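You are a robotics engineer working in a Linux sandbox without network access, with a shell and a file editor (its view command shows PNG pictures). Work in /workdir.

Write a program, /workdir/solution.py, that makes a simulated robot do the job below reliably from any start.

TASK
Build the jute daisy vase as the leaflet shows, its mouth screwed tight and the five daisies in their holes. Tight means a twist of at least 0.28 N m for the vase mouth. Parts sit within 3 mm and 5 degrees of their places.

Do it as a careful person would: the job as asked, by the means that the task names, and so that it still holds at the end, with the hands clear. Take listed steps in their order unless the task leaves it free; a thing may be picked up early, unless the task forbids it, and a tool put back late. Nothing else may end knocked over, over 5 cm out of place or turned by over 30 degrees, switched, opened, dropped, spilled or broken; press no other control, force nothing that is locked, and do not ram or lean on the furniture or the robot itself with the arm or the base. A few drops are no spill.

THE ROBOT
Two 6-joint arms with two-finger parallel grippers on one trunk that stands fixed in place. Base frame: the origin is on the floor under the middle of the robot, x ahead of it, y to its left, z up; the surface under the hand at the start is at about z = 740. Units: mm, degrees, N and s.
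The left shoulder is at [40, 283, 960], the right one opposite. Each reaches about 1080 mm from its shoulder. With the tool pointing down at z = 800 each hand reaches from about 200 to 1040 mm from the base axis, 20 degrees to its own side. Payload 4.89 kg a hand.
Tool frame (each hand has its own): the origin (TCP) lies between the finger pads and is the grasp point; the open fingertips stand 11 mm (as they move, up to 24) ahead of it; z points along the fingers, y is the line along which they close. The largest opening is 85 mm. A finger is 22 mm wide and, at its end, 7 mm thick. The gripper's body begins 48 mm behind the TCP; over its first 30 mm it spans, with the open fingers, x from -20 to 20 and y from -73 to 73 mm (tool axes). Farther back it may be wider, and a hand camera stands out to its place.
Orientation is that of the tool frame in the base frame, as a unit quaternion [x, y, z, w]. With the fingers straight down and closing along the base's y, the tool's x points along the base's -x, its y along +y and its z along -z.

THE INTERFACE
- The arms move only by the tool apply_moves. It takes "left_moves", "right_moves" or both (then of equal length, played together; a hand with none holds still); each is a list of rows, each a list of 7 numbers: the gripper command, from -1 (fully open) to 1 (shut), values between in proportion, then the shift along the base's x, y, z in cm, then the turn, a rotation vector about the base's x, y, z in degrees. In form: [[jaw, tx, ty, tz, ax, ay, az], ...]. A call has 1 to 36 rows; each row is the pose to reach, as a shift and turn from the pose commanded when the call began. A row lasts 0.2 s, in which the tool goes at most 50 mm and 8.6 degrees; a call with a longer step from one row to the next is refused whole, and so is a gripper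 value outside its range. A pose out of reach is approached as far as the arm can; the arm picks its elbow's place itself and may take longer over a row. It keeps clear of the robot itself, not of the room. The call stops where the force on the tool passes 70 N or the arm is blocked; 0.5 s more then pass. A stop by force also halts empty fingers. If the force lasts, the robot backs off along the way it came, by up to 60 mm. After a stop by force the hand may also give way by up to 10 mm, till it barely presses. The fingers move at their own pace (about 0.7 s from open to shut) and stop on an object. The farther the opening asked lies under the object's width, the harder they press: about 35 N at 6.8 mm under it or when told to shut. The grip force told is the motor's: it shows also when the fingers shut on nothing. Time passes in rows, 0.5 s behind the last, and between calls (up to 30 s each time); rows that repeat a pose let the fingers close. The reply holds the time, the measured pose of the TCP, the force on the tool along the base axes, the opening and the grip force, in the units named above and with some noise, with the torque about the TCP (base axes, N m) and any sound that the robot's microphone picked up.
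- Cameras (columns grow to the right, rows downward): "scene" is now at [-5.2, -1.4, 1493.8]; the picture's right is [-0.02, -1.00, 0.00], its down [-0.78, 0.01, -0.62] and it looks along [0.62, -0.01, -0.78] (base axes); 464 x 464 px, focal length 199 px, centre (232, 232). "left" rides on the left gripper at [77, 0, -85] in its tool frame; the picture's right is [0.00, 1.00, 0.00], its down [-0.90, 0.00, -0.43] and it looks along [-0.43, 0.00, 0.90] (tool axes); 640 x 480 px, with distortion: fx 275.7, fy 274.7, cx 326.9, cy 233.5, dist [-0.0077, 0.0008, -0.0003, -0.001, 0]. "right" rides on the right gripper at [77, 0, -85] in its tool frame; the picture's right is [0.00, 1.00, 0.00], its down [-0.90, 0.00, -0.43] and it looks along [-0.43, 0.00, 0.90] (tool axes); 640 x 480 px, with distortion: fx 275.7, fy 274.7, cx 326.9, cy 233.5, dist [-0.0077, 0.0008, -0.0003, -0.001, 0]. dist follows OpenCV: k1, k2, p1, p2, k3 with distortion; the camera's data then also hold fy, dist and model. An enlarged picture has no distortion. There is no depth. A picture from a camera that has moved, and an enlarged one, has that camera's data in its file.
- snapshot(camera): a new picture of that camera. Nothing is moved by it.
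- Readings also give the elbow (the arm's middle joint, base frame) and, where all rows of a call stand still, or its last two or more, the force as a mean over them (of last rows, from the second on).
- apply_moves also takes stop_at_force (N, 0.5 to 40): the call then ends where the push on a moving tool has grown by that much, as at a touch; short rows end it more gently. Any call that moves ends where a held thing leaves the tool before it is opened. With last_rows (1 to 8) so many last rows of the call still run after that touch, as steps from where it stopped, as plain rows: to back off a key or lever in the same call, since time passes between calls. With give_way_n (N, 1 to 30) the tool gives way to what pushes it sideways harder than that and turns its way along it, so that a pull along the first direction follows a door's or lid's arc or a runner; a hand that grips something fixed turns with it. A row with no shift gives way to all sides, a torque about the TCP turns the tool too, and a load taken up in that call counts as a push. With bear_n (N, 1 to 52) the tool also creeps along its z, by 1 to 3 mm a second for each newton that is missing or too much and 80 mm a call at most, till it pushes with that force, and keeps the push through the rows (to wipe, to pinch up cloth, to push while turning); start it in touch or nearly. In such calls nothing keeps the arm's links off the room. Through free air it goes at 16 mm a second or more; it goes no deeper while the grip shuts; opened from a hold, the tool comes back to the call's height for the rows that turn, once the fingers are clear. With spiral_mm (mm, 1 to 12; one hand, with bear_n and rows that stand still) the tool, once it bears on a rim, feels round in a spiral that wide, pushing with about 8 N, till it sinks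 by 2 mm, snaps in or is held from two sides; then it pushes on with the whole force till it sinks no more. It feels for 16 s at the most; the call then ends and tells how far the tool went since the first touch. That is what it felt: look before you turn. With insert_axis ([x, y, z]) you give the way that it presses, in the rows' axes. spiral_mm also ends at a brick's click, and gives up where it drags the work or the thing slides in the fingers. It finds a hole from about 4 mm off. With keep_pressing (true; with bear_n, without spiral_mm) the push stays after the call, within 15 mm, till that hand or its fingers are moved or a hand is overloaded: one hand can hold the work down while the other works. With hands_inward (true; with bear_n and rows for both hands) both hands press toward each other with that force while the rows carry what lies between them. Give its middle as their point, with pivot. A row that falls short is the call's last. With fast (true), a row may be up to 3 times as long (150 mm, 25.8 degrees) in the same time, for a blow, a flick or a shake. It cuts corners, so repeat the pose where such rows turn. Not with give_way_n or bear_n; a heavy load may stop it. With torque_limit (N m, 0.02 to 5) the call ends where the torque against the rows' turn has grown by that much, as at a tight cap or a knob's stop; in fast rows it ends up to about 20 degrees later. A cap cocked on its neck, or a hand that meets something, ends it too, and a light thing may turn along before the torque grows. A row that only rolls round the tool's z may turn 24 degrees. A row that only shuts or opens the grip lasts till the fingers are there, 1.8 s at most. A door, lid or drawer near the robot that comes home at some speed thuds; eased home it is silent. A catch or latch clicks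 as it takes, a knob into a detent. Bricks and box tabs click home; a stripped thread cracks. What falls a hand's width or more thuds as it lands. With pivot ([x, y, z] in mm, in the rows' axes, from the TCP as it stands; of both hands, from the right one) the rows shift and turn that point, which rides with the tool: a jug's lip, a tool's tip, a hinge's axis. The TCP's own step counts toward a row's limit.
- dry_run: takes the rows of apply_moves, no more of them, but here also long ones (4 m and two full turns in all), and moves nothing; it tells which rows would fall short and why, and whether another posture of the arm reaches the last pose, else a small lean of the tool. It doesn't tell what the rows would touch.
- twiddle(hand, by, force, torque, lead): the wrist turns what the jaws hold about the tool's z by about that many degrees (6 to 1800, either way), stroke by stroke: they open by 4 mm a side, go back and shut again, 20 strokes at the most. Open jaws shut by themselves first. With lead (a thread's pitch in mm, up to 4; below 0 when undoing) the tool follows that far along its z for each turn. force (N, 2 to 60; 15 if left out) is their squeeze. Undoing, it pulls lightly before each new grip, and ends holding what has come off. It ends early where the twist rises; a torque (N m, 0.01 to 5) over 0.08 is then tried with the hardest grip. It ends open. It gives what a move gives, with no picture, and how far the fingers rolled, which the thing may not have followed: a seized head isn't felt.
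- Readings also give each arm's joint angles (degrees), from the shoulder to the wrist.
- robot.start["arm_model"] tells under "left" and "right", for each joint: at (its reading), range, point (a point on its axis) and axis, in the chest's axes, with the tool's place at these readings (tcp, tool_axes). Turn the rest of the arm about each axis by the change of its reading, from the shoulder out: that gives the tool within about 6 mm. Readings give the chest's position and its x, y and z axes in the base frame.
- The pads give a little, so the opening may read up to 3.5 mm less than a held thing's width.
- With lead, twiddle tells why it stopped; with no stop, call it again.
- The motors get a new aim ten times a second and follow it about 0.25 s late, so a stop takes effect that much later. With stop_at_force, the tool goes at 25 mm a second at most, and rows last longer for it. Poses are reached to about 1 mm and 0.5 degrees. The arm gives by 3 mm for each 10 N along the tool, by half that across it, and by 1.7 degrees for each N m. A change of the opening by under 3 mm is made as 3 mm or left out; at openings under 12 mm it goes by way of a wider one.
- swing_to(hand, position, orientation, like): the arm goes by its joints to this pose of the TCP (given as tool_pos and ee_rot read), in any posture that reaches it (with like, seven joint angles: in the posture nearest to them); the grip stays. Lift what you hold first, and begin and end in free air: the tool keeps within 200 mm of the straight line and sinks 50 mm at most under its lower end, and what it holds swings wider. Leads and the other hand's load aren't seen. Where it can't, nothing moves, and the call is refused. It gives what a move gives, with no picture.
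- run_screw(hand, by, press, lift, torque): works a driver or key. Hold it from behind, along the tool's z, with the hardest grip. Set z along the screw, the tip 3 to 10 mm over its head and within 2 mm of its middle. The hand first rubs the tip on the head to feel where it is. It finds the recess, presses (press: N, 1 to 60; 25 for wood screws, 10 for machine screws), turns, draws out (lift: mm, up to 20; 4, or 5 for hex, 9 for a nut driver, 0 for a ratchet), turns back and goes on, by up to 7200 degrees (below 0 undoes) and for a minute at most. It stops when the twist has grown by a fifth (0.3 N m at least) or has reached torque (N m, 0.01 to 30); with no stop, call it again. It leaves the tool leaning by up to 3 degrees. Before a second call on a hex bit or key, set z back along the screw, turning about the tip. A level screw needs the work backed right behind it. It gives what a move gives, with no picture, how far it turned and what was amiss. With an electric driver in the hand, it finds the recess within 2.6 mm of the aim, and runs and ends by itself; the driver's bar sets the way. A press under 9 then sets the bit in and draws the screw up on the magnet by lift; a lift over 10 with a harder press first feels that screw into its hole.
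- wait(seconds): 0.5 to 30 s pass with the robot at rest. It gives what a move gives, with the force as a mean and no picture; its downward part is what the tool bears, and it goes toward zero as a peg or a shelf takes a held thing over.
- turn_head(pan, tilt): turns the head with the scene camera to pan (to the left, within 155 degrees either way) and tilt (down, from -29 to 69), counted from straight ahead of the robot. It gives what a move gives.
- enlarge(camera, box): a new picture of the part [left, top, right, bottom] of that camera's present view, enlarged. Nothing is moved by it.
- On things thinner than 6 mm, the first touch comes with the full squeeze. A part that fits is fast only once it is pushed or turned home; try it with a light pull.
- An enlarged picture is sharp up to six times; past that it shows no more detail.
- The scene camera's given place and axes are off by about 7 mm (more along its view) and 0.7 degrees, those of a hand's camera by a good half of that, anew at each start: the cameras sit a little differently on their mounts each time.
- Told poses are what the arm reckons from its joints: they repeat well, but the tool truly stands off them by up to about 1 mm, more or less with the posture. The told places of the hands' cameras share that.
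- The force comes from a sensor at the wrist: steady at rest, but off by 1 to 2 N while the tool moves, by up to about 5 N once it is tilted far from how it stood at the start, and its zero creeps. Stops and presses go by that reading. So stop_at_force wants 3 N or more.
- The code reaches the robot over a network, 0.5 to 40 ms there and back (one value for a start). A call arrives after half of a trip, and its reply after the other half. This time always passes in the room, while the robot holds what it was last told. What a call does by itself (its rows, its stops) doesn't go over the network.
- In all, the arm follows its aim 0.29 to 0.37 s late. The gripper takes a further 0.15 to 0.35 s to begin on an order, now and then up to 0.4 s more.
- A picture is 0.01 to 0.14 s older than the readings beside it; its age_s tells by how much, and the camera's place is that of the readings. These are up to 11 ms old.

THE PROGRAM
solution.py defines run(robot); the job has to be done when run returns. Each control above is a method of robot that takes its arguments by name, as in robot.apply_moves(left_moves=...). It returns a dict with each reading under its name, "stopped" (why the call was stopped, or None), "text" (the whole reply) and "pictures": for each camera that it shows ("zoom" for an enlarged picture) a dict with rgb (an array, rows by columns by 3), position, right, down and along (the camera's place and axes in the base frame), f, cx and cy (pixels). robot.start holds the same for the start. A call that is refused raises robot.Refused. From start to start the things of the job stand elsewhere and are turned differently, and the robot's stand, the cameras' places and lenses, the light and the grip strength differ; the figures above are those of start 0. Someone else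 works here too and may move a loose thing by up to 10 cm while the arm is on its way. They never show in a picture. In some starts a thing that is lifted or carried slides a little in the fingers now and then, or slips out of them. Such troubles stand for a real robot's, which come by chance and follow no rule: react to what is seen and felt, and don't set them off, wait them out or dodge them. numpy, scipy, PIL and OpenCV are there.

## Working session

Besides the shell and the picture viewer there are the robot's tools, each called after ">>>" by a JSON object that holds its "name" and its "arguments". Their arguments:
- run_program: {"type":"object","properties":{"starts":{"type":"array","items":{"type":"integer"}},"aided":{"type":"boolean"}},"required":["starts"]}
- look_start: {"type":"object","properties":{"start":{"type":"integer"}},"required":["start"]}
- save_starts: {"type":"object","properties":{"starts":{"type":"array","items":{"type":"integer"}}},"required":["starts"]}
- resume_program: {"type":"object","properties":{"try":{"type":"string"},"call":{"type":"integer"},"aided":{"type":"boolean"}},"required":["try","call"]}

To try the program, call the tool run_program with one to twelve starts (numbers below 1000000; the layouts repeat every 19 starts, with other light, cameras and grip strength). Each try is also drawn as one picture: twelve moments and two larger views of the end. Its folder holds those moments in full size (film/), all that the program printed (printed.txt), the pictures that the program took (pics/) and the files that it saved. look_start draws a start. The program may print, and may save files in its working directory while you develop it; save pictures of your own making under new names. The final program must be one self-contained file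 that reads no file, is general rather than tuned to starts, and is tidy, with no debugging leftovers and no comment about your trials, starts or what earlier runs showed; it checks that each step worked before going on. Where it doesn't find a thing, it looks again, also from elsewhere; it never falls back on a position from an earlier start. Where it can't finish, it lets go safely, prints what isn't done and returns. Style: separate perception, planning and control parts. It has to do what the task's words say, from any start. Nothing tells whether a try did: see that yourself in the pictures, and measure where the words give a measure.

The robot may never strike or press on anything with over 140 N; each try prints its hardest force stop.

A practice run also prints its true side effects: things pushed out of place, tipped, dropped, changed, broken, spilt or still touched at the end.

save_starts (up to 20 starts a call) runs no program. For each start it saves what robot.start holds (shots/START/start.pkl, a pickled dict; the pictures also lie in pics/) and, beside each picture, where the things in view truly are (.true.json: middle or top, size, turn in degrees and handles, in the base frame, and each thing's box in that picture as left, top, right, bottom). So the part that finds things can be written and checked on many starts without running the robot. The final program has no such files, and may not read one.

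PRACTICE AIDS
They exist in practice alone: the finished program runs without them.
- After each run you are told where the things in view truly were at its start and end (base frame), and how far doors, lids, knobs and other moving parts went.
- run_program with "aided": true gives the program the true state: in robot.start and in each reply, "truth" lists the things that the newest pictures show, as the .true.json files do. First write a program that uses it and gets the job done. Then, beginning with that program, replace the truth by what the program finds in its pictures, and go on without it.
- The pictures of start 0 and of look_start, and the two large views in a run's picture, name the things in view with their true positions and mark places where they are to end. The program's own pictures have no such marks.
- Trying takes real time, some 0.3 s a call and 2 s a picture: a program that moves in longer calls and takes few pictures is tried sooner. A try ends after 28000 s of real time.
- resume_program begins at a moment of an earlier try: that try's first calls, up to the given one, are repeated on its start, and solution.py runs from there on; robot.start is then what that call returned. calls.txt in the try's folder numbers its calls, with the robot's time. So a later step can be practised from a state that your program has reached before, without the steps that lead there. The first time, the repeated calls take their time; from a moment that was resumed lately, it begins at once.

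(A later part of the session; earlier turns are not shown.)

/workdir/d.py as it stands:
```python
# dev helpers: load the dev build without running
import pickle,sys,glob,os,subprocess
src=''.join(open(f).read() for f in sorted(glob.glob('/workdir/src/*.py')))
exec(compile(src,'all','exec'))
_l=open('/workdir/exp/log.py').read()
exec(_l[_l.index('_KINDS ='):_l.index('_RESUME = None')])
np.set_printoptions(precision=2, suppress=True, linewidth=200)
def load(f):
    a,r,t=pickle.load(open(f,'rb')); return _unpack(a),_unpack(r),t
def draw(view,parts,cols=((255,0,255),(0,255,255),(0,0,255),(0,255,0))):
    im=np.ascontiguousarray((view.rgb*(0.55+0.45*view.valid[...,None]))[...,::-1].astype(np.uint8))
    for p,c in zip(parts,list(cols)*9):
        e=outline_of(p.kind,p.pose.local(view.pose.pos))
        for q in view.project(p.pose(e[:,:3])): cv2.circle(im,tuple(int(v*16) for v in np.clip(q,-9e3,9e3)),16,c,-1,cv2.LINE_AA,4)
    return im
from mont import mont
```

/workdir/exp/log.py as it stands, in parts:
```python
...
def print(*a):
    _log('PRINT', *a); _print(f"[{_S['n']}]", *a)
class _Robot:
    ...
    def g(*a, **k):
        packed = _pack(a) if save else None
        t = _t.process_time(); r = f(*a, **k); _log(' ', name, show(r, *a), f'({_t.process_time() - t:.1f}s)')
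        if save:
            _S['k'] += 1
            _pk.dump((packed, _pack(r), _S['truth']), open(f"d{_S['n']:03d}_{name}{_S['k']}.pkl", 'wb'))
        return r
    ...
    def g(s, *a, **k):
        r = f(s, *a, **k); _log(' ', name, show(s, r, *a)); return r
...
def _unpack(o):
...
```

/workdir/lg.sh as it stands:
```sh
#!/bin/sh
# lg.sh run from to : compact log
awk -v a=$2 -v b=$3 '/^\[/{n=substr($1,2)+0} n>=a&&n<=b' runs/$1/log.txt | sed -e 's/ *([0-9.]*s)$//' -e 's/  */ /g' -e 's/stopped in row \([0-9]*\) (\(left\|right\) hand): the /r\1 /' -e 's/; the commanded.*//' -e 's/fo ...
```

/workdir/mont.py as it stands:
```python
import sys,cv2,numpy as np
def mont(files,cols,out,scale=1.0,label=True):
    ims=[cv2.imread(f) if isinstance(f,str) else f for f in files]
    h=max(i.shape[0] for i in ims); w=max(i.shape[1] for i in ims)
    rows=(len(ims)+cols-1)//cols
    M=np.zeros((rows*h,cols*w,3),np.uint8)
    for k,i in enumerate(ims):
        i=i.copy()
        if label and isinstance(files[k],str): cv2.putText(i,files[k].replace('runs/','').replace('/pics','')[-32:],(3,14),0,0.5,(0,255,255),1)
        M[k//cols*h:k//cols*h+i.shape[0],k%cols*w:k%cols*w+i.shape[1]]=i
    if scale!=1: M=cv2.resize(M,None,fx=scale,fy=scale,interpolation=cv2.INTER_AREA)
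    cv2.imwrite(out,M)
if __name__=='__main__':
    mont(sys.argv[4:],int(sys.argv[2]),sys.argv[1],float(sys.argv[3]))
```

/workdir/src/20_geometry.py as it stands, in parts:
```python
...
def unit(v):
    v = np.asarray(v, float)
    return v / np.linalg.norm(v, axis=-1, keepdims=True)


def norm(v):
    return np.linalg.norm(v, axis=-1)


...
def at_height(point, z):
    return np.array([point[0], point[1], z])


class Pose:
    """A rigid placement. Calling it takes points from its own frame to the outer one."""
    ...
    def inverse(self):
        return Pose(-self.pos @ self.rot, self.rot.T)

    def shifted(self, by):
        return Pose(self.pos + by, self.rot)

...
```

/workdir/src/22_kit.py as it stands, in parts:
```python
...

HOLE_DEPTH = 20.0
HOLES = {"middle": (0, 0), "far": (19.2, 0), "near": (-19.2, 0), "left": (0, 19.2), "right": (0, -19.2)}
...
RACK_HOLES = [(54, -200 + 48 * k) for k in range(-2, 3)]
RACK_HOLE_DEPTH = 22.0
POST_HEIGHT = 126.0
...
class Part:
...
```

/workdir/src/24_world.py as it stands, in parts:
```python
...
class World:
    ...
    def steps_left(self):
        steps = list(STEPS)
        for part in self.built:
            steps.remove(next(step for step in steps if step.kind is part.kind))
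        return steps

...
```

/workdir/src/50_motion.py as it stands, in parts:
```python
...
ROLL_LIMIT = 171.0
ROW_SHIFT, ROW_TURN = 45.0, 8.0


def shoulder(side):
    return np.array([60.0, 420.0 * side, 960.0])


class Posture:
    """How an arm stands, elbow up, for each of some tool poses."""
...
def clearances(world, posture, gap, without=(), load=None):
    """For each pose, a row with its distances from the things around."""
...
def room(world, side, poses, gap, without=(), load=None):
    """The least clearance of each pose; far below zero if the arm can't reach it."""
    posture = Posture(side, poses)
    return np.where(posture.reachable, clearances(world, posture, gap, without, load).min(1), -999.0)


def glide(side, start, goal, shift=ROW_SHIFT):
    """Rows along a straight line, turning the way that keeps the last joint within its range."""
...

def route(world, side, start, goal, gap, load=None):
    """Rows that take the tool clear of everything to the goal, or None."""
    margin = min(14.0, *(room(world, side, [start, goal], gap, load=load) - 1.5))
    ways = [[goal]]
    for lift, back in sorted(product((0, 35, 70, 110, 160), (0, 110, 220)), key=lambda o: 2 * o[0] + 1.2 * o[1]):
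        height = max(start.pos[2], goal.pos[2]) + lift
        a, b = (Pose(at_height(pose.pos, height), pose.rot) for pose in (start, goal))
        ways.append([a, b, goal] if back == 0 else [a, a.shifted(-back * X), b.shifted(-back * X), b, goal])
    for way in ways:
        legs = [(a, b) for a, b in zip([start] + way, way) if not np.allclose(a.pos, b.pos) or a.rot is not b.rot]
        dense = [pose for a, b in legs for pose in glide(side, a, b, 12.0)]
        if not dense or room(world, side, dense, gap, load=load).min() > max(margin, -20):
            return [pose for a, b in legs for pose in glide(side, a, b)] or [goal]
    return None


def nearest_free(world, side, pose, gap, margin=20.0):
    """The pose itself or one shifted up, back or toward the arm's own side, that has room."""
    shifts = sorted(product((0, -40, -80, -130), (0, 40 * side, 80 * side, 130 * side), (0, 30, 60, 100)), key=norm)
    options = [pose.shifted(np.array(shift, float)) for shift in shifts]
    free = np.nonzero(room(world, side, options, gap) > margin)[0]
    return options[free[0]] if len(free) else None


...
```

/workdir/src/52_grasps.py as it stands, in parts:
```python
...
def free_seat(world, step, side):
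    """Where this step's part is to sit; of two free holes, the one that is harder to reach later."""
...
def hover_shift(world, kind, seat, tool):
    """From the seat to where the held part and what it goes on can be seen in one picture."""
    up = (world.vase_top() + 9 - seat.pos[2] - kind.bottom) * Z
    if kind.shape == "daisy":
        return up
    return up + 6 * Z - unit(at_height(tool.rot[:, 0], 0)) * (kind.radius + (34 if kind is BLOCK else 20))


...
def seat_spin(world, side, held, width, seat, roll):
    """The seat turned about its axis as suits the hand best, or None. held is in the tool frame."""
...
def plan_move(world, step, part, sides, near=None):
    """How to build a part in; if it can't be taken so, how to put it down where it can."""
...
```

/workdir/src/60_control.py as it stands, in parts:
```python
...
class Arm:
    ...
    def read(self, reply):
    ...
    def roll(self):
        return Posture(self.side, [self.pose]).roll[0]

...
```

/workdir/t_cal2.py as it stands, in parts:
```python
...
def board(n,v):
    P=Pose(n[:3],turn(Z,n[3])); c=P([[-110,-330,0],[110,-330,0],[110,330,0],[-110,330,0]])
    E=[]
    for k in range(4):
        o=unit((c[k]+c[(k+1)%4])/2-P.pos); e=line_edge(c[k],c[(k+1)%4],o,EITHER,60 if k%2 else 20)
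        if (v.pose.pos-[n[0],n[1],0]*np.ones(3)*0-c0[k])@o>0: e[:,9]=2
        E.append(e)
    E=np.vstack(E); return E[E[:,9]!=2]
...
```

```bash
cd /workdir && ls runs/024_start2 | grep -v '^s[0-9]' | tr '\n' ' '; cat > t.py <<'EOF'
from d import *
ims=[]
for f in ['d231_fit_held_daisy','d246_fit_held_daisy','d282_fit_held_daisy','d339_fit_held_daisy']:
    a,r,t=load(glob.glob('runs/024_start2/'+f+'*')[0])
    for v in a[0]: ims.append(draw(v,[r]))
    print([(x['name'][:12],x['centre'],x['tilt']) for x in t if x['name'].startswith(('five','vase','short'))])
cv2.imwrite('/tmp/m.png',np.vstack([np.hstack([cv2.resize(i,(480,400)) for i in ims[k:k+4]]) for k in (0,4)]))
EOF
OMP_NUM_THREADS=1 python3 t.py
```

```text
calls.txt d022_find_parts1.pkl d027_refit2.pkl d030_is_there3.pkl d036_fit_base4.pkl d036_fit_held5.pkl d046_fit_built6.pkl d050_refit7.pkl d053_is_there8.pkl d059_fit_base9.pkl d059_fit_held10.pkl d068_fit_built11.pkl d072_refit12.pkl d075_is_there13.pkl d081_fit_base14.pkl d081_fit_held15.pkl d097_fit_built16.pkl d101_refit17.pkl d104_is_there18.pkl d110_fit_base19.pkl d110_fit_held20.pkl d119_fit_built21.pkl d123_refit22.pkl d126_is_there23.pkl d132_fit_base24.pkl d132_fit_held25.pkl d146_fit_built26.pkl d151_refit27.pkl d154_is_there28.pkl d160_fit_base29.pkl d160_fit_held30.pkl d197_fit_built31.pkl d201_refit32.pkl d204_is_there33.pkl d210_fit_base34.pkl d210_fit_held35.pkl d217_fit_built36.pkl d221_refit37.pkl d224_is_there38.pkl d231_block_offset39.pkl d231_block_offset40.pkl d231_fit_held_daisy41.pkl d234_block_offset42.pkl d234_block_offset43.pkl d234_fit_held_daisy44.pkl d238_block_offset45.pkl d238_block_offset46.pkl d238_fit_held_daisy47.pkl d246_block_offset48.pkl d246_block_offset49.pkl d246_fit_held_daisy50.pkl d250_block_offset51.pkl d250_block_offset52.pkl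 d250_fit_built53.pkl d268_find_parts54.pkl d272_refit55.pkl d275_is_there56.pkl d282_block_offset57.pkl d282_block_offset58.pkl d282_fit_held_daisy59.pkl d304_find_parts60.pkl d321_find_parts61.pkl d325_refit62.pkl d328_is_there63.pkl d335_block_offset64.pkl d335_block_offset65.pkl d335_fit_held_daisy66.pkl d339_block_offset67.pkl d339_block_offset68.pkl d339_fit_held_daisy69.pkl d349_block_offset70.pkl d349_block_offset71.pkl d349_fit_held_daisy72.pkl d353_block_offset73.pkl d353_block_offset74.pkl d353_fit_held_daisy75.pkl d363_block_offset76.pkl d363_block_offset77.pkl d363_fit_held_daisy78.pkl d385_find_parts79.pkl d402_find_parts80.pkl d406_refit81.pkl d409_is_there82.pkl d416_block_offset83.pkl d416_block_offset84.pkl d416_fit_held_daisy85.pkl d420_block_offset86.pkl d420_block_offset87.pkl d420_fit_held_daisy88.pkl d428_block_offset89.pkl d428_block_offset90.pkl d428_fit_held_daisy91.pkl d432_block_offset92.pkl d432_block_offset93.pkl d432_fit_held_daisy94.pkl d440_block_offset95.pkl d440_block_offset96.pkl d440_fit_held_daisy97.pkl d444_block_offset98.pkl d444_block_offset99.pkl d444_fit_held_daisy100.pkl d452_block_offset101.pkl d452_block_offset102.pkl d452_fit_held_daisy103.pkl d456_block_offset104.pkl d456_block_offset105.pkl d456_fit_held_daisy106.pkl d482_find_parts107.pkl d499_find_parts108.pkl d503_refit109.pkl d506_is_there110.pkl d513_block_offset111.pkl d513_block_offset112.pkl d513_fit_held_daisy113.pkl d517_block_offset114.pkl d517_block_offset115.pkl d517_fit_held_daisy116.pkl d525_block_offset117.pkl d525_block_offset118.pkl d525_fit_held_daisy119.pkl d529_block_offset120.pkl d529_block_offset121.pkl d529_fit_held_daisy122.pkl d551_find_parts123.pkl d568_find_parts124.pkl d572_refit125.pkl d575_is_there126.pkl d582_block_offset127.pkl d582_block_offset128.pkl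 d582_fit_held_daisy129.pkl d586_block_offset130.pkl d586_block_offset131.pkl d586_fit_held_daisy132.pkl film film.png log.txt pics printed.txt solution.py [('five-hole st', [775.0, 55.0, 889.0], 0), ('short twine ', [773.0, 77.0, 939.0], 3), ('short twine ', [860.0, 172.0, 764.0], 90), ('vase mouth', [775.0, 55.0, 875.0], 0), ('vase foot', [775.0, 55.0, 812.0], 0), ('vase leaflet', [1066.0, 29.0, 873.0], 0)]
[('five-hole st', [775.0, 55.0, 889.0], 0), ('short twine ', [775.0, 74.0, 908.0], 1), ('short twine ', [860.0, 172.0, 764.0], 90), ('vase mouth', [775.0, 55.0, 875.0], 0), ('vase foot', [775.0, 55.0, 812.0], 0), ('vase leaflet', [1066.0, 29.0, 873.0], 0)]
[('five-hole st', [775.0, 17.0, 896.0], 19), ('short twine ', [774.0, 28.0, 920.0], 22), ('short twine ', [775.0, 37.0, 940.0], 6), ('vase mouth', [774.0, 22.0, 881.0], 16), ('vase foot', [774.0, 39.0, 821.0], 16), ('vase leaflet', [1066.0, 29.0, 873.0], 0)]
[('five-hole st', [774.0, 40.0, 893.0], 7), ('short twine ', [765.0, 54.0, 914.0], 9), ('short twine ', [774.0, 36.0, 934.0], 2), ('vase mouth', [774.0, 42.0, 879.0], 7), ('vase foot', [774.0, 49.0, 816.0], 7), ('vase leaflet', [1066.0, 29.0, 873.0], 0)]
```

View /tmp/m.png

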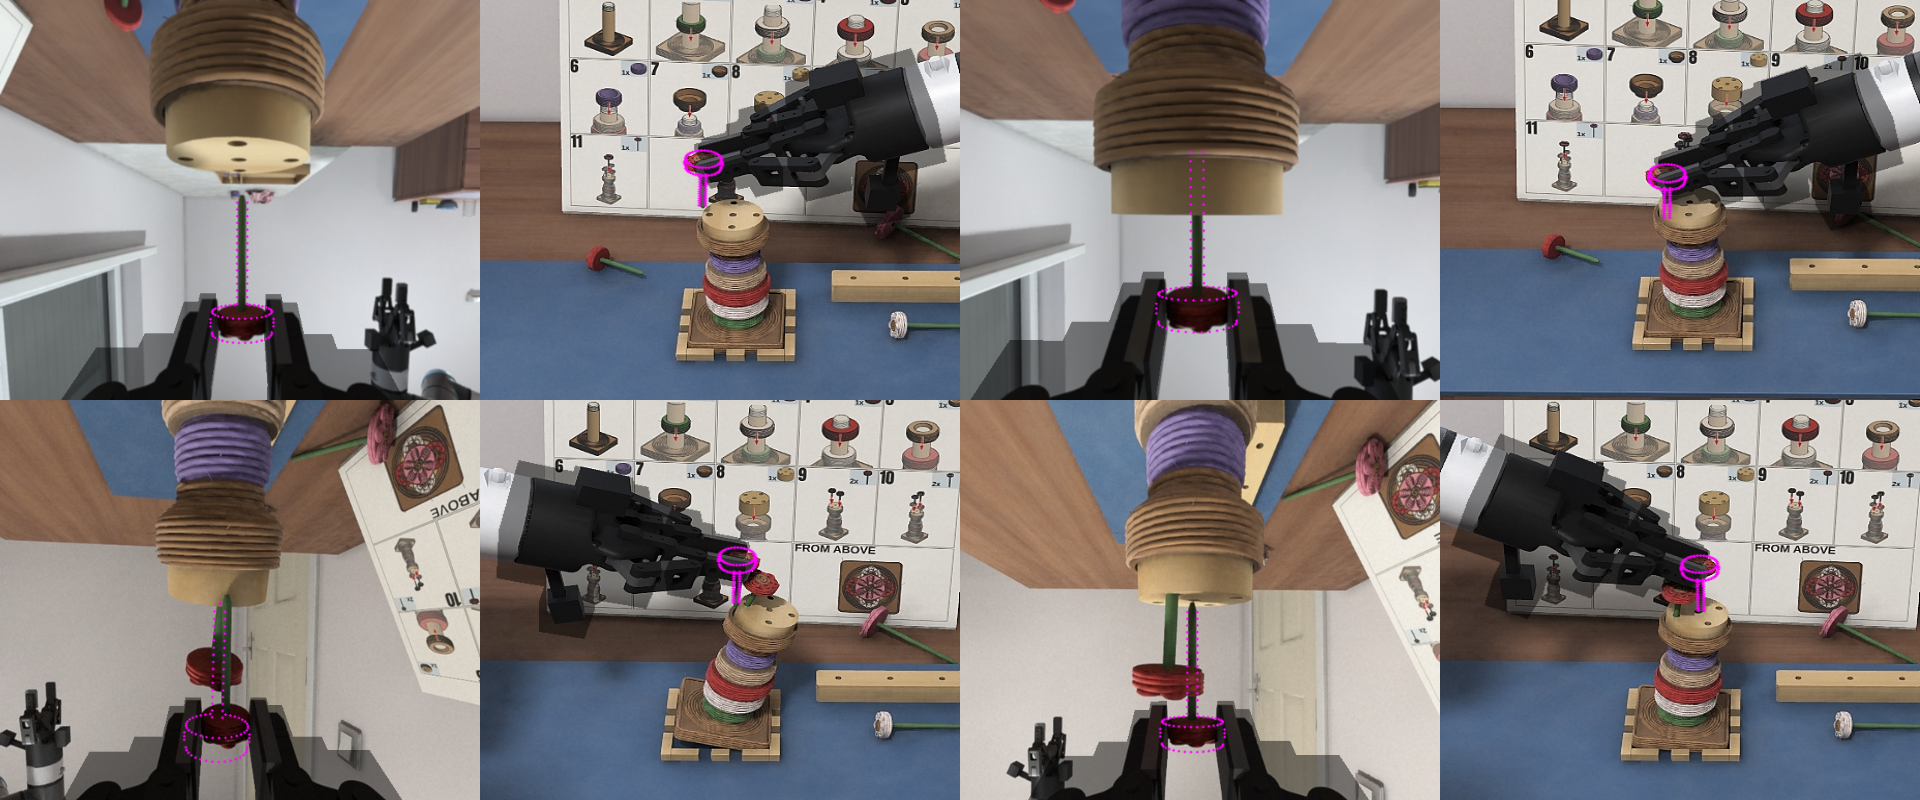

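```bash
cd /workdir && tail -4 runs/024_start7/calls.txt | cut -c1-600; cat > t.py <<'EOF'
from d import *
w,side,cams=pickle.load(open('runs/024_start7/s246.pkl','rb')); w=_unpack(w)
a,r,t=load(glob.glob('runs/024_start7/d250_refit*')[0])
part=min(w.loose,key=lambda p:norm(p.pose.pos-r.pose.pos)); part.pose=r.pose
for p in w.loose: print(p.kind.name,p.pose.pos,p.pose.axis)
print('board',w.board.pos,'leaflet',w.leaflet.pos, w.leaflet.rot[:,0])
step=w.steps_left()[0]
plan=plan_move(w,step,part,[-1]); g=plan.grasp
print(g.tool.pos,g.tool.rot,g.slant,g.cost)
held=Part(part.kind,g.tool.inverse()@part.pose); w.loose.remove(part)
for lift in (30,40,60,100,150,200):
    P=g.tool.shifted(lift*Z); po=Posture(-1,[P])
    print(lift,po.reachable,po.roll,po.stretch,clearances(w,po,24,load=held).round(0))
seat=seat_spin(w,-1,held,24,free_seat(w,step,-1),po.roll[0]); tool=seat@held.pose.inverse(); hov=tool.shifted(hover_shift(w,part.kind,seat,tool))
po=Posture(-1,[hov]); print(hov.pos,hov.rot,po.roll,po.stretch,clearances(w,po,24,load=held).round(0))
s=g.tool.shifted(30*Z)
for lift in (0,35,70,110):
    h=hov.pos[2]+lift
    a_,b_=Pose(at_height(s.pos,h),s.rot),Pose(at_height(hov.pos,h),hov.rot)
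    for u,v in ((s,a_),(a_,b_),(b_,hov)):
        rows=glide(-1,u,v,12.0); print(lift,room(w,-1,rows,24,load=held).round(0), Posture(-1,rows).roll.round(0)[[0,-1]])
EOF
OMP_NUM_THREADS=1 python3 t.py
```

```text
255 590.2 s apply_moves
256 591.3 s apply_moves
257 593.0 s apply_moves
258 594.1 s apply_movesTraceback (most recent call last):
  File "/workdir/t.py", line 2, in <module>
    w,side,cams=pickle.load(open('runs/024_start7/s246.pkl','rb')); w=_unpack(w)
                                                                      ^^^^^^^
NameError: name '_unpack' is not defined
```

```bash
cd /workdir && sed -i 's/^from d import \*/from d import *\nfrom d import _unpack/' t.py && sed -i 's/^from mont import mont/from mont import mont\nunpack=_unpack\ndef state(f):\n    w,side,cams=pickle.load(open(f,"rb")); return _unpack(w)/' d.py && OMP_NUM_THREADS=1 python3 t.py
```

```text
middling white daisy [ 865.27 -303.33  754.23] [ 0.61 -0.8   0.03]
middling white daisy [819.35 -62.55 763.  ] [0.23 0.96 0.17]
short red daisy [ 837.02 -407.67  743.93] [ 0.  0. -1.]
tall pink daisy [ 710.14 -198.47  770.11] [-0.95  0.29 -0.1 ]
short red daisy [803.02  36.1  764.04] [-0.94  0.04  0.35]
board [724.16   4.96 749.  ] leaflet [905.07  -1.31 740.  ] [0.99 0.11 0.  ]
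[803.19  39.25 783.12] [[ 1.    0.01 -0.01]
 [ 0.01 -0.99 -0.16]
 [-0.01  0.16 -0.99]] 70 4.092909266123573
30 [ True] [-155.24] [793.6] [[ 37.  25.  97.  47.  95. 213.  73.  40.  33.  34.  34. 105.  91. 121.  31.  44. 132. 107.  52.  41.  38.  10.  14. 184. 170. 207.  86. 110. 165.  29.  24. 106.  59.  58. 188.  80.]]
40 [ True] [-155.24] [794.91] [[ 47.  34. 100.  47.  99. 213.  77.  41.  37.  34.  31. 115. 101. 130.  38.  47. 132.  60.  47.  41.  17.  14. 194. 179. 215.  95. 113. 165.  38.  32. 108.  59.  61. 188.  83.]]
60 [ True] [-155.24] [797.92] [[ 67.  53. 109.  47. 106. 213.  88.  39.  40.  31.  35. 135. 121. 148.  50.  54. 132.  63.  51.  31.  26. 214. 199. 232. 112. 120. 165.  57.  50. 115.  59.  68. 188.  92.]]
100 [ True] [-155.24] [805.39] [[107.  92. 133.  54. 119. 213.  34.  35. 175. 160. 185.  75.  68. 132.  53.  48. 254. 239. 267. 147. 133. 165.  96.  88. 135.  59.  82. 188.]]
150 [False] [-155.24] [817.38] [[157. 142. 170.  66. 136. 213. 225. 210. 232. 118.  85. 132. 304. 289. 312. 193. 154. 165. 146. 136. 170.  66.  99. 188.]]
200 [False] [-155.24] [832.22] [[207. 191. 213. 103. 153. 213. 275. 260. 280. 164. 104. 132. 354. 339. 358. 241. 184. 165. 195. 186. 210.  98. 116. 188.]]
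[724.29   4.83 970.11] [[-0.01 -1.    0.02]
 [-0.34  0.02  0.94]
 [-0.94 -0.   -0.34]] [-71.] [583.49] [[202. 186. 196.  77. 204. 276. 155. 150. 133.  99. 189. 255.  79.  69. 208. 231. 200. 162. 225. 277. 162. 146. 177.  36. 222. 302.  21.   9.]]
0 [  14.   20.   29.   31.   31.   33.   37. -999. -999. -999. -999. -999. -999. -999.] [-155. -155.]
0 [-999.   55.   51.   47.   45.   44.   42.   40.   37.   37.   30.   22.   15.    9.    7.    7.    8.    9.] [-151.  -71.]
0 [9.] [-71. -71.]
35 [  15.   21.   31.   31.   31.   35.   38. -999. -999. -999. -999. -999. -999. -999. -999. -999.] [-155. -155.]
35 [-999. -999.   81.   80.   78.   76.   75.   75.   68.   61.   54.   49.   45.   43.   42.   42.   43.   44.] [-151.  -71.]
35 [32. 21.  9.] [-71. -71.]
70 [  15.   21.   31.   31.   31.   34.   38. -999. -999. -999. -999. -999. -999. -999. -999. -999. -999. -999. -999.] [-155. -155.]
70 [-999. -999. -999.  140.  139.  138.  138.  132.  126.  120.  115.  111.  108.  106.  105.  104.  105.  106.] [-151.  -71.]
70 [67. 56. 44. 32. 21.  9.] [-71. -71.]
110 [  15.   21.   30.   31.   31.   33.   38. -999. -999. -999. -999. -999. -999. -999. -999. -999. -999. -999. -999. -999. -999. -999. -999.] [-155. -155.]
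110 [-999. -999. -999. -999.  165.  174.  174.  168.  163.  158.  153.  150.  147.  145.  144.  144.  145.  146.] [-151.  -71.]
110 [108.  97.  86.  75.  64.  53.  42.  31.  20.   9.] [-71. -71.]
```

```bash
cd /workdir && ./lg.sh 024_start14 20 140 170 | grep -v 'daisy\|plan_move\|feel\|mouth\|block' | head -50
```

```text
[22 36] find_parts 
 beige ring at [825.5 -16.17 758.41] tilt 1.0 score 0.83 err [0.5 -0.17 0.41] tt 0 yaw 8.0
 cream ring at [819.61 85.38 757.99] tilt 0.9 score 0.80 err [0.61 -0.62 -0.01] tt 0 yaw -101.0
 purple ring at [801.35 257.57 757.42] tilt 1.2 score 0.79 err [0.35 -0.43 -0.58] tt 0 yaw -23.0
 green ring at [681.29 134.24 757.7] tilt 0.9 score 0.77 err [0.29 -0.76 -0.3] tt 0 yaw -155.0
 red ring at [694.14 254.4 757.26] tilt 0.8 score 0.76 err [0.14 -0.6 -0.74] tt 0 yaw 145.0
[22 36] STEP green ring
[26 61] refit green ring at [681.87 134.67 757.93] tilt 1.4 score 0.82 err [0.87 -0.33 -0.07] tt 0 yaw -155.0 moved 0.8
[29 65] is_there True 0.90
[32 70] grip True gap 41.2 of 47.0 squeeze 13.6
[35 74] fit_base right post shift [-0.13 0.18 0.] score 0.71
[35 74] fit_held green ring at [742.45 -5.17 899.87] tilt 2.2 score 0.92 err [0.45 -0.17 -1.13] tt 2 yaw -175.0 slid [-0.6 -1.23 -0.14] turned [-0.17 -2.09 -0.]
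[43 84] stop: r6 force
[44 93] stop: stopped in row 4 (right hand): it sank and bears again, or is held from two sides
[44 93] >> the right tool went since the first touch: [-0.7, -1.0, -5.2]
[48 97] fit_built green ring at [726.05 -45.49 772.01] tilt 0.2 score 0.95 err [1.05 -0.49 -1.99] tt 0 yaw -176.0 off [0.37 -0.15 -1.99]
[48 97] STEP cream ring
[53 108] refit cream ring at [819.23 85.97 758.33] tilt 0.3 score 0.88 err [0.23 -0.03 0.33] tt 0 yaw -101.0 moved 0.8
[56 112] is_there True 0.94
[59 117] grip True gap 48.4 of 55.0 squeeze 14.4
[62 122] fit_base left post shift [-1.42 0.47 0.] score 0.51
[62 122] fit_held cream ring at [741.67 -90.05 899.9] tilt 0.0 score 0.90 err [-0.33 -0.05 -0.1] tt 0 yaw -111.0 slid [0.43 0.24 -0.07] turned [-0.18 0.07 0.]
[68 130] stop: r4 force
[71 133] fit_built cream ring at [724.43 -44.74 797.4] tilt 0.1 score 0.31 err [1.43 1.26 -74.6] tt 12 yaw -112.0 off [0.17 0.14 4.4]
[71 133] PRINT cream ring: it does not sit in its place; looking again.
[72 134] STEP cream ring
[89 162] find_parts 
 purple ring at [801.08 257.47 757.68] tilt 1.3 score 0.78 err [0.08 -0.53 -0.32] tt 0 yaw -23.0
 red ring at [694.02 254.26 757.54] tilt 0.8 score 0.76 err [0.02 -0.74 -0.46] tt 0 yaw 145.0
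 beige ring at [825.43 -16.28 758.49] tilt 1.1 score 0.72 err [0.43 -0.28 0.49] tt 0 yaw 8.0
[106 203] find_parts
[123 235] find_parts 
 cream ring at [825.46 -16.48 758.02] tilt 3.5 score 0.47 err [102.46 29.52 -113.98] tt 12 yaw -112.0
[128 247] refit cream ring at [825.01 -16.1 758.61] tilt 0.3 score 0.64 err [102.01 29.9 -113.39] tt 12 yaw -112.0 moved 0.8
[131 250] is_there True 0.62
[134 256] grip True gap 46.4 of 55.0 squeeze 10.0
[137 260] stop: r5 held thing left the tool
[137 260] >> heard: thud
[138 262] PRINT cream ring: it slipped out of the fingers; looking again.
[139 263] STEP cream ring
```

```bash
cd /workdir && cat src/30_views.py src/34_fixtures.py; cat t_det.py | head -50
```

```text
# ======================================================================================
# Perception: pictures and camera calibration
# ======================================================================================

MOUNT = Pose([76.5, 0, -84.3], frame([-np.sin(np.radians(25.55)), 0, np.cos(np.radians(25.55))], Y))
HAND_FOCAL, HAND_CENTRE, HAND_SIZE = 275.2, np.array([326.9, 233.5]), np.array([640, 480])


@dataclass(eq=False)
class Camera:
    """What is known of a camera: how it sits off its told place, and how it shows the board's blue."""
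    name: str
    correction: Pose = Pose()
    blue: np.ndarray = None

    def tint(self, rgb):
        level = np.log(rgb + 4) - self.blue
        return np.stack([level[..., 0] - level[..., 1], level[..., 2] - level[..., 1], level.mean(-1)], -1)


class View:
    """An undistorted picture with the place it was taken from."""

    def __init__(self, picture, camera):
        self.rgb = np.ascontiguousarray(picture["rgb"], np.float32)
        self.told = Pose(picture["position"], frame(picture["along"], picture["right"]))
        self.f = float(picture["f"])
        self.centre = np.array([picture["cx"], picture["cy"]]) - 0.5
        self.camera = camera
        self.pose = self.told @ camera.correction
        self.valid = np.ones(self.rgb.shape[:2], np.float32)

    def seen_from(self, pose):
        """The same picture, with the camera taken to be at the given pose."""
        other = copy(self)
        other.pose, other.valid = pose, self.valid.copy()
        return other

    def project(self, points):
        v = self.pose.local(points)
        return v[..., :2] / np.maximum(v[..., 2:], 1e-3) * self.f + self.centre

    def ray(self, pixels):
        v = (np.asarray(pixels, float) - self.centre) / self.f
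        return unit(np.concatenate([v, np.ones_like(v[..., :1])], -1) @ self.pose.rot.T)

    def pixel_size(self, point):
        return self.pose.local(point)[..., 2] / self.f

    def hide(self, points):
        """Marks the pixels that the hull of the given points covers as showing nothing."""
        points = points[self.pose.local(points)[:, 2] > 10]
        if len(points) > 2:
            cv2.fillConvexPoly(self.valid, cv2.convexHull(np.round(self.project(points)).astype(np.int32)), 0)

    def hide_hand(self, tool, gap):
        for box in finger_boxes(gap) + list(HAND_BOXES[:2] if self.camera.name != "scene" else HAND_BOXES):
            self.hide(tool(box.surface()))

    def read(self, image, pixels):
        """The values of an image of this view at the given pixels; zero outside."""
        flat = np.asarray(pixels, np.float32).reshape(-1, 2)
        padded = np.zeros((-(-len(flat) // 1024) * 1024, 2), np.float32)
        padded[:len(flat)] = flat
        values = cv2.remap(image, padded.reshape(-1, 1024, 2), None, cv2.INTER_LINEAR)
        return values.reshape(-1, *image.shape[2:])[:len(flat)].reshape(*pixels.shape[:-1], *image.shape[2:])

    def sample(self, image, points):
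        return self.read(image, self.project(points))

    def sees(self, points):
        return self.sample(self.valid, points) > 0.99


def plane_grid(centre, reach, step):
    x, y = np.meshgrid(*(np.arange(-r, r + step / 2, step) for r in reach), indexing="ij")
    return np.dstack([x, y, np.zeros_like(x)]) + centre


def seen_mean(views, images, points, least=1):
    """The mean of the images at the given points, over the views that show them."""
    seen = [view.sees(points) for view in views]
    total = sum(view.sample(image, points) * shows for view, image, shows in zip(views, images, seen))
    return total / np.maximum(np.sum(seen, 0), least)


def matched_pixels(views, grid):
    """Pixel pairs that show the same spot, found in copies of the views laid flat on the grid."""
    flats = []
    for view in views:
        grey = cv2.GaussianBlur(np.log(view.sample(view.rgb, grid) + 20), (0, 0), 1.0)
        seen = cv2.erode(view.sees(grid).astype(np.uint8), np.ones((27, 27)), borderValue=0)
        flats.append((grey, seen))
    half, reach, pairs = 10, 24, []
    for (i, (a, seen_a)), (j, (b, seen_b)) in combinations(enumerate(flats), 2):
        both = seen_a & seen_b
        both[:half + reach] = both[-half - reach:] = both[:, :half + reach] = both[:, -half - reach:] = 0
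        corners = cv2.goodFeaturesToTrack(a.mean(2), 120, 0.002, 9, mask=both, blockSize=9)
        for col, row in np.zeros((0, 2), int) if corners is None else corners[:, 0].astype(int):
            wide = half + reach
            score = cv2.matchTemplate(b[row - wide:row + wide + 1, col - wide:col + wide + 1],
                                      a[row - half:row + half + 1, col - half:col + half + 1], cv2.TM_CCOEFF_NORMED)
            r, c = np.unravel_index(np.argmax(score), score.shape)
            if score[r, c] < 0.9 or not (0 < r < 2 * reach and 0 < c < 2 * reach):
                continue
            patch = score[r - 1:r + 2, c - 1:c + 2].astype(float)
            slope = np.array([patch[2, 1] - patch[0, 1], patch[1, 2] - patch[1, 0]]) / 2
            mixed = (patch[2, 2] + patch[0, 0] - patch[0, 2] - patch[2, 0]) / 4
            bend = -np.array([[np.diff(patch[:, 1], 2)[0], mixed], [mixed, np.diff(patch[1], 2)[0]]])
            if np.linalg.eigvalsh(bend)[0] < 0.004:
                continue
            shift = np.array([r, c]) - reach + np.linalg.solve(bend, slope)
            there = grid[row, col] + np.append(shift, 0) * norm(grid[0, 1] - grid[0, 0])
            pairs.append((i, j, views[i].project(grid[row, col]), views[j].project(there)))
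    return pairs


def calibrate(views, grid):
    """Finds how each hand's camera sits off its told place, such that matched rays meet."""
    cameras = list(dict.fromkeys(view.camera for view in views))
    first, second, pixels_a, pixels_b = (np.array(column) for column in zip(*matched_pixels(views, grid)))
    local = [np.array([views[k].ray(p) @ views[k].pose.rot for k, p in zip(index, pixels)])
             for index, pixels in ((first, pixels_a), (second, pixels_b))]

    def misses(v):
        mounts, slack = v[:6 * len(cameras)].reshape(-1, 6), v[6 * len(cameras):].reshape(-1, 6)
        poses = [view.told @ small_pose(mounts[cameras.index(view.camera)] + s) for view, s in zip(views, slack)]
        origins, rots = np.array([p.pos for p in poses]), np.array([p.rot for p in poses])
        across = unit(np.cross(np.einsum("nij,nj->ni", rots[first], local[0]),
                               np.einsum("nij,nj->ni", rots[second], local[1])))
        miss = np.sum((origins[first] - origins[second]) * across, 1) / 0.3
        return np.concatenate([miss / (1 + miss ** 2 / 2) ** 0.45, (mounts / [4, 4, 4, 0.5, 0.5, 0.5]).ravel(),
                               (slack / [0.3, 0.3, 0.3, 0.05, 0.05, 0.05]).ravel()])

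    fit = least_squares(misses, np.zeros(6 * (len(cameras) + len(views))), max_nfev=60)
    for camera, mount in zip(cameras, fit.x.reshape(-1, 6)):
        camera.correction = small_pose(mount)


# ======================================================================================
# Perception: the board, the vase's foot and the leaflet
# ======================================================================================

def blueness(view, low, high):
    smooth = cv2.GaussianBlur(view.rgb, (0, 0), 0.8) + 4
    return np.clip(np.log(smooth[..., 2] / smooth[..., 0]), low, high) / (high - low) - low / (high - low)


def best_match(views, images, around, reach, yaws, patches, step):
    """The level pose near a point where weighted patches (box, weight) gather most of the images."""
    best, best_score = None, -np.inf
    span = np.max([np.abs([box.low, box.high]) for box, _ in patches], (0, 1))[:2]
    cells = plane_grid(np.zeros(3), np.ceil(span / step) * step, step)
    inside = [box.distance(cells) <= 0 for box, _ in patches]
    kernel = sum(mask * weight / mask.sum() for mask, (_, weight) in zip(inside, patches)).astype(np.float32)
    for yaw in yaws:
        points = Pose(around, turn(Z, yaw))(plane_grid(np.zeros(3), span + reach + step, step))
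        scores = cv2.matchTemplate(seen_mean(views, images, points).astype(np.float32), kernel, cv2.TM_CCORR)
        row, col = np.unravel_index(np.argmax(scores), scores.shape)
        if scores[row, col] > best_score:
            best_score = scores[row, col]
            best = Pose(points[row + kernel.shape[0] // 2, col + kernel.shape[1] // 2], turn(Z, yaw))
    return best, best_score


def board_outline(eye):
    """The edges of the board's top that stand clear against the table."""
    corners = np.array([[x, y, 0] for x, y in ((-1, -1), (1, -1), (1, 1), (-1, 1))]) * BOARD.high
    return np.vstack([line_edge(a, b, unit(a + b), np.array([0.5, 0, -0.5]), int(norm(b - a) / 11))
                      for a, b in zip(corners, np.roll(corners, 1, 0)) if (eye - a) @ (a + b) < 0])


def find_board(views, around, reach, yaws):
    grown = Box(np.subtract(BOARD.low, 25), np.add(BOARD.high, 25))
    pose, score = best_match(views, [blueness(view, -0.15, 0.25) for view in views], at_height(around, BOARD_Z),
                             reach, yaws, [(BOARD, 4.0), (grown, -4.0)], 4.0)
    return pose if score > 0.3 else None


def fit_board(views, start):
    return fit_pose(views, board_outline, start, [6, 6, 0, 0, 0, 2], (10, 6, 4, 2, 1.5))[0]


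def measure_blue(camera, views, board):
    points = board(plane_grid(np.zeros(3), (100, 320), 5.0))
    colours = np.vstack([view.sample(view.rgb, points)[view.sees(points)] for view in views])
    camera.blue = np.median(np.log(colours + 4), 0)


def find_leaflet(views, board):
    """The leaflet's lower edge, where its white face begins behind the wood of the table."""
    half = LEAFLET.high[1]
    patches = [(Box((2, -half, -1), (12, half, 1)), 1.0), (Box((-14, -half, -1), (-2, half, 1)), -1.0),
               (Box((2, half + 5, -1), (12, half + 35, 1)), -0.15), (Box((2, -half - 35, -1), (12, -half - 5, 1)), -0.15)]
    levels = [view.camera.blue[2] - view.camera.blue[0] for view in views]
    images = [blueness(view, level - 0.75, level - 0.5) for view, level in zip(views, levels)]
    pose, score = best_match(views, images, at_height(board([230, 0, 0]), TABLE_Z), (105, 260),
                             np.arange(-24, 25, 1.0), patches, 3.0)
    if score < 0.3:
        return None
    lower_edge = line_edge([0, -half + 10, 0], [0, half - 10, 0], X, np.array([0, 0, 1.0]), 40)
    return fit_pose(views, lambda eye: lower_edge, pose, [3, 0, 0, 0, 0, 1], (5, 3, 2))[0]


from dev import *
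from multiprocessing import Pool
cv2.setNumThreads(1)
_choose=choose; C=[]
def choose(c,w,**k):
    c=list(c); C.extend(c); return _choose(c,w,**k)
import dev; dev.choose=choose
def one(s):
    C.clear(); V,T,B,S=survey(s); w=world_of(s,V); t0=time.time()
    found=find_parts(V,w,ALL,w.board([20,0,0]),(190,490))
    out=f'{s}: n {len(C)} t {time.time()-t0:.0f} |'
    TT=[(kind_of(t['name']),np.array(t['centre']),t['tilt']) for t in T if kind_of(t['name'])]
    for k,c,tilt in TT:
        m=[p for p in found if p.kind==k and norm(middle(p)-c)<15]
        if not m: out+=f' MISS {k.name} {c} {tilt} {sorted([(round(float(p.score),2),p.kind.name[:5],round(norm(middle(p)-c))) for p in C if norm(middle(p)-c)<25])[-3:]}'; continue
        e=norm(middle(m[0])-c); a=abs(angle_between(m[0].pose.axis,Z)-tilt)
        out+=f' {k.name[:3]} {m[0].score:.2f}'+(f'(e{e:.1f} a{a:.0f})' if e>2.5 or a>4 else '')
    F=[p for p in C if not any(p.kind==k and norm(middle(p)-c)<25 for k,c,_ in TT)]
    out+=' | false '+' '.join(f'{p.kind.name[:5]} {p.score:.2f}' for p in sorted(F,key=lambda p:-p.score)[:3])
    pickle.dump([(p.kind.name,p.pose.pos,p.pose.rot) for p in found],open(f'runs/011_start{s}/found.pkl','wb'))
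    return out
with Pool(2) as P:
    for o in P.imap(one,[int(a) for a in sys.argv[1:]] or STARTS): print(o)
```

```bash
cd /workdir && python3 - <<'EOF'
import re
def sub(f, a, b):
    s=open(f).read(); assert s.count(a)==1,(f,a,s.count(a)); open(f,'w').write(s.replace(a,b))
def between(f, a, b, new):
    s=open(f).read(); i=s.index(a); j=s.index(b,i); open(f,'w').write(s[:i]+new+s[j:])
open('ed.py','w').write('''def sub(f, a, b):
    f='/workdir/src/'+f if '/' not in f else f
    s=open(f).read(); assert s.count(a)==1,(f,a,s.count(a)); open(f,'w').write(s.replace(a,b))
def between(f, a, b, new):
    f='/workdir/src/'+f if '/' not in f else f
    s=open(f).read(); i=s.index(a); j=s.index(b,i) if b else len(s); open(f,'w').write(s[:i]+new+s[j:])
''')
sub('src/22_kit.py','HOLE_DEPTH = 20.0','HOLE_DEPTH = 22.0')
between('src/50_motion.py','def route(','def nearest_free','''def way_out(side, pose, height, inward):
    """Poses that lead up from a pose to a height, and by so much toward the arm's shoulder."""
    above = Pose(at_height(pose.pos, min(pose.pos[2] + 40, height)), pose.rot)
    top = at_height(pose.pos, height) + inward * unit(at_height(shoulder(side) - pose.pos, 0))
    return [pose, above, Pose(top, pose.rot)]


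def route(world, side, start, goal, gap, load=None):
    """Rows that take the tool clear of everything to the goal, or None.

    The clearance asked for grows with the distance from either end.
    """
    margins = room(world, side, [start, goal], gap, load=load) - 1.5
    checked = {}

    def is_free(a, b, growth):
        key = (a.pos.tobytes(), b.pos.tobytes(), a.rot.tobytes(), b.rot.tobytes())
        if key not in checked:
            rows = glide(side, a, b, 12.0)
            checked[key] = (room(world, side, rows, gap, load=load),
                            norm(np.array([row.pos for row in rows])[:, None] - [start.pos, goal.pos]))
        free, away = checked[key]
        return np.all(free > np.clip((margins + growth * away).min(1), -20, WIDE_BERTH))

    ways = [[start, goal]]
    for lift, out, back in sorted(product((0, 35, 70, 110, 160), *[(0, 60, 130, 220)] * 2), key=lambda o: o[0] + sum(o)):
        height = max(start.pos[2], goal.pos[2]) + lift
        ways.append(way_out(side, start, height, out) + way_out(side, goal, height, back)[::-1])
    for growth, way in product((0.25, 0), ways):
        legs = [(a, b) for a, b in zip(way, way[1:]) if not (np.allclose(a.pos, b.pos) and np.allclose(a.rot, b.rot))]
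        if all(is_free(a, b, growth) for a, b in legs):
            return [pose for a, b in legs for pose in glide(side, a, b)] or [goal]
    return None


''')
sub('src/50_motion.py','ROW_SHIFT, ROW_TURN = 45.0, 8.0\n','ROW_SHIFT, ROW_TURN = 45.0, 8.0\nWIDE_BERTH = 18.0\n')
EOF
cat > t.py <<'EOF'
from d import *
import time
w=state('runs/024_start7/s246.pkl')
a,r,t=load(glob.glob('runs/024_start7/d250_refit*')[0])
part=min(w.loose,key=lambda p:norm(p.pose.pos-r.pose.pos)); part.pose=r.pose
step=w.steps_left()[0]
plan=plan_move(w,step,part,[-1]); g=plan.grasp
held=Part(part.kind,g.tool.inverse()@part.pose); w.loose.remove(part)
seat=seat_spin(w,-1,held,24,free_seat(w,step,-1),-155); tool=seat@held.pose.inverse(); hov=tool.shifted(hover_shift(w,part.kind,seat,tool))
t=time.time(); rows=route(w,-1,g.tool.shifted(40*Z),hov,24,held); print(time.time()-t)
print(np.array([p.pos for p in rows]).round(0).tolist(), room(w,-1,rows,24,load=held).round(0))
EOF
OMP_NUM_THREADS=1 python3 t.py
```

```text
0.11494088172912598
[[803.0, 39.0, 863.0], [790.0, 31.0, 899.0], [778.0, 23.0, 934.0], [765.0, 16.0, 970.0], [752.0, 8.0, 1005.0], [751.0, 8.0, 1005.0], [749.0, 7.0, 1005.0], [748.0, 7.0, 1005.0], [746.0, 7.0, 1005.0], [744.0, 7.0, 1005.0], [743.0, 7.0, 1005.0], [741.0, 7.0, 1005.0], [740.0, 6.0, 1005.0], [738.0, 6.0, 1005.0], [737.0, 6.0, 1005.0], [735.0, 6.0, 1005.0], [734.0, 6.0, 1005.0], [732.0, 6.0, 1005.0], [730.0, 5.0, 1005.0], [729.0, 5.0, 1005.0], [727.0, 5.0, 1005.0], [726.0, 5.0, 1005.0], [724.0, 5.0, 1005.0], [724.0, 5.0, 970.0]] [31. 25. 20. 37. 69. 69. 69. 69. 69. 69. 68. 64. 59. 55. 50. 47. 44. 43. 42. 42. 42. 43. 44.  9.]
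```

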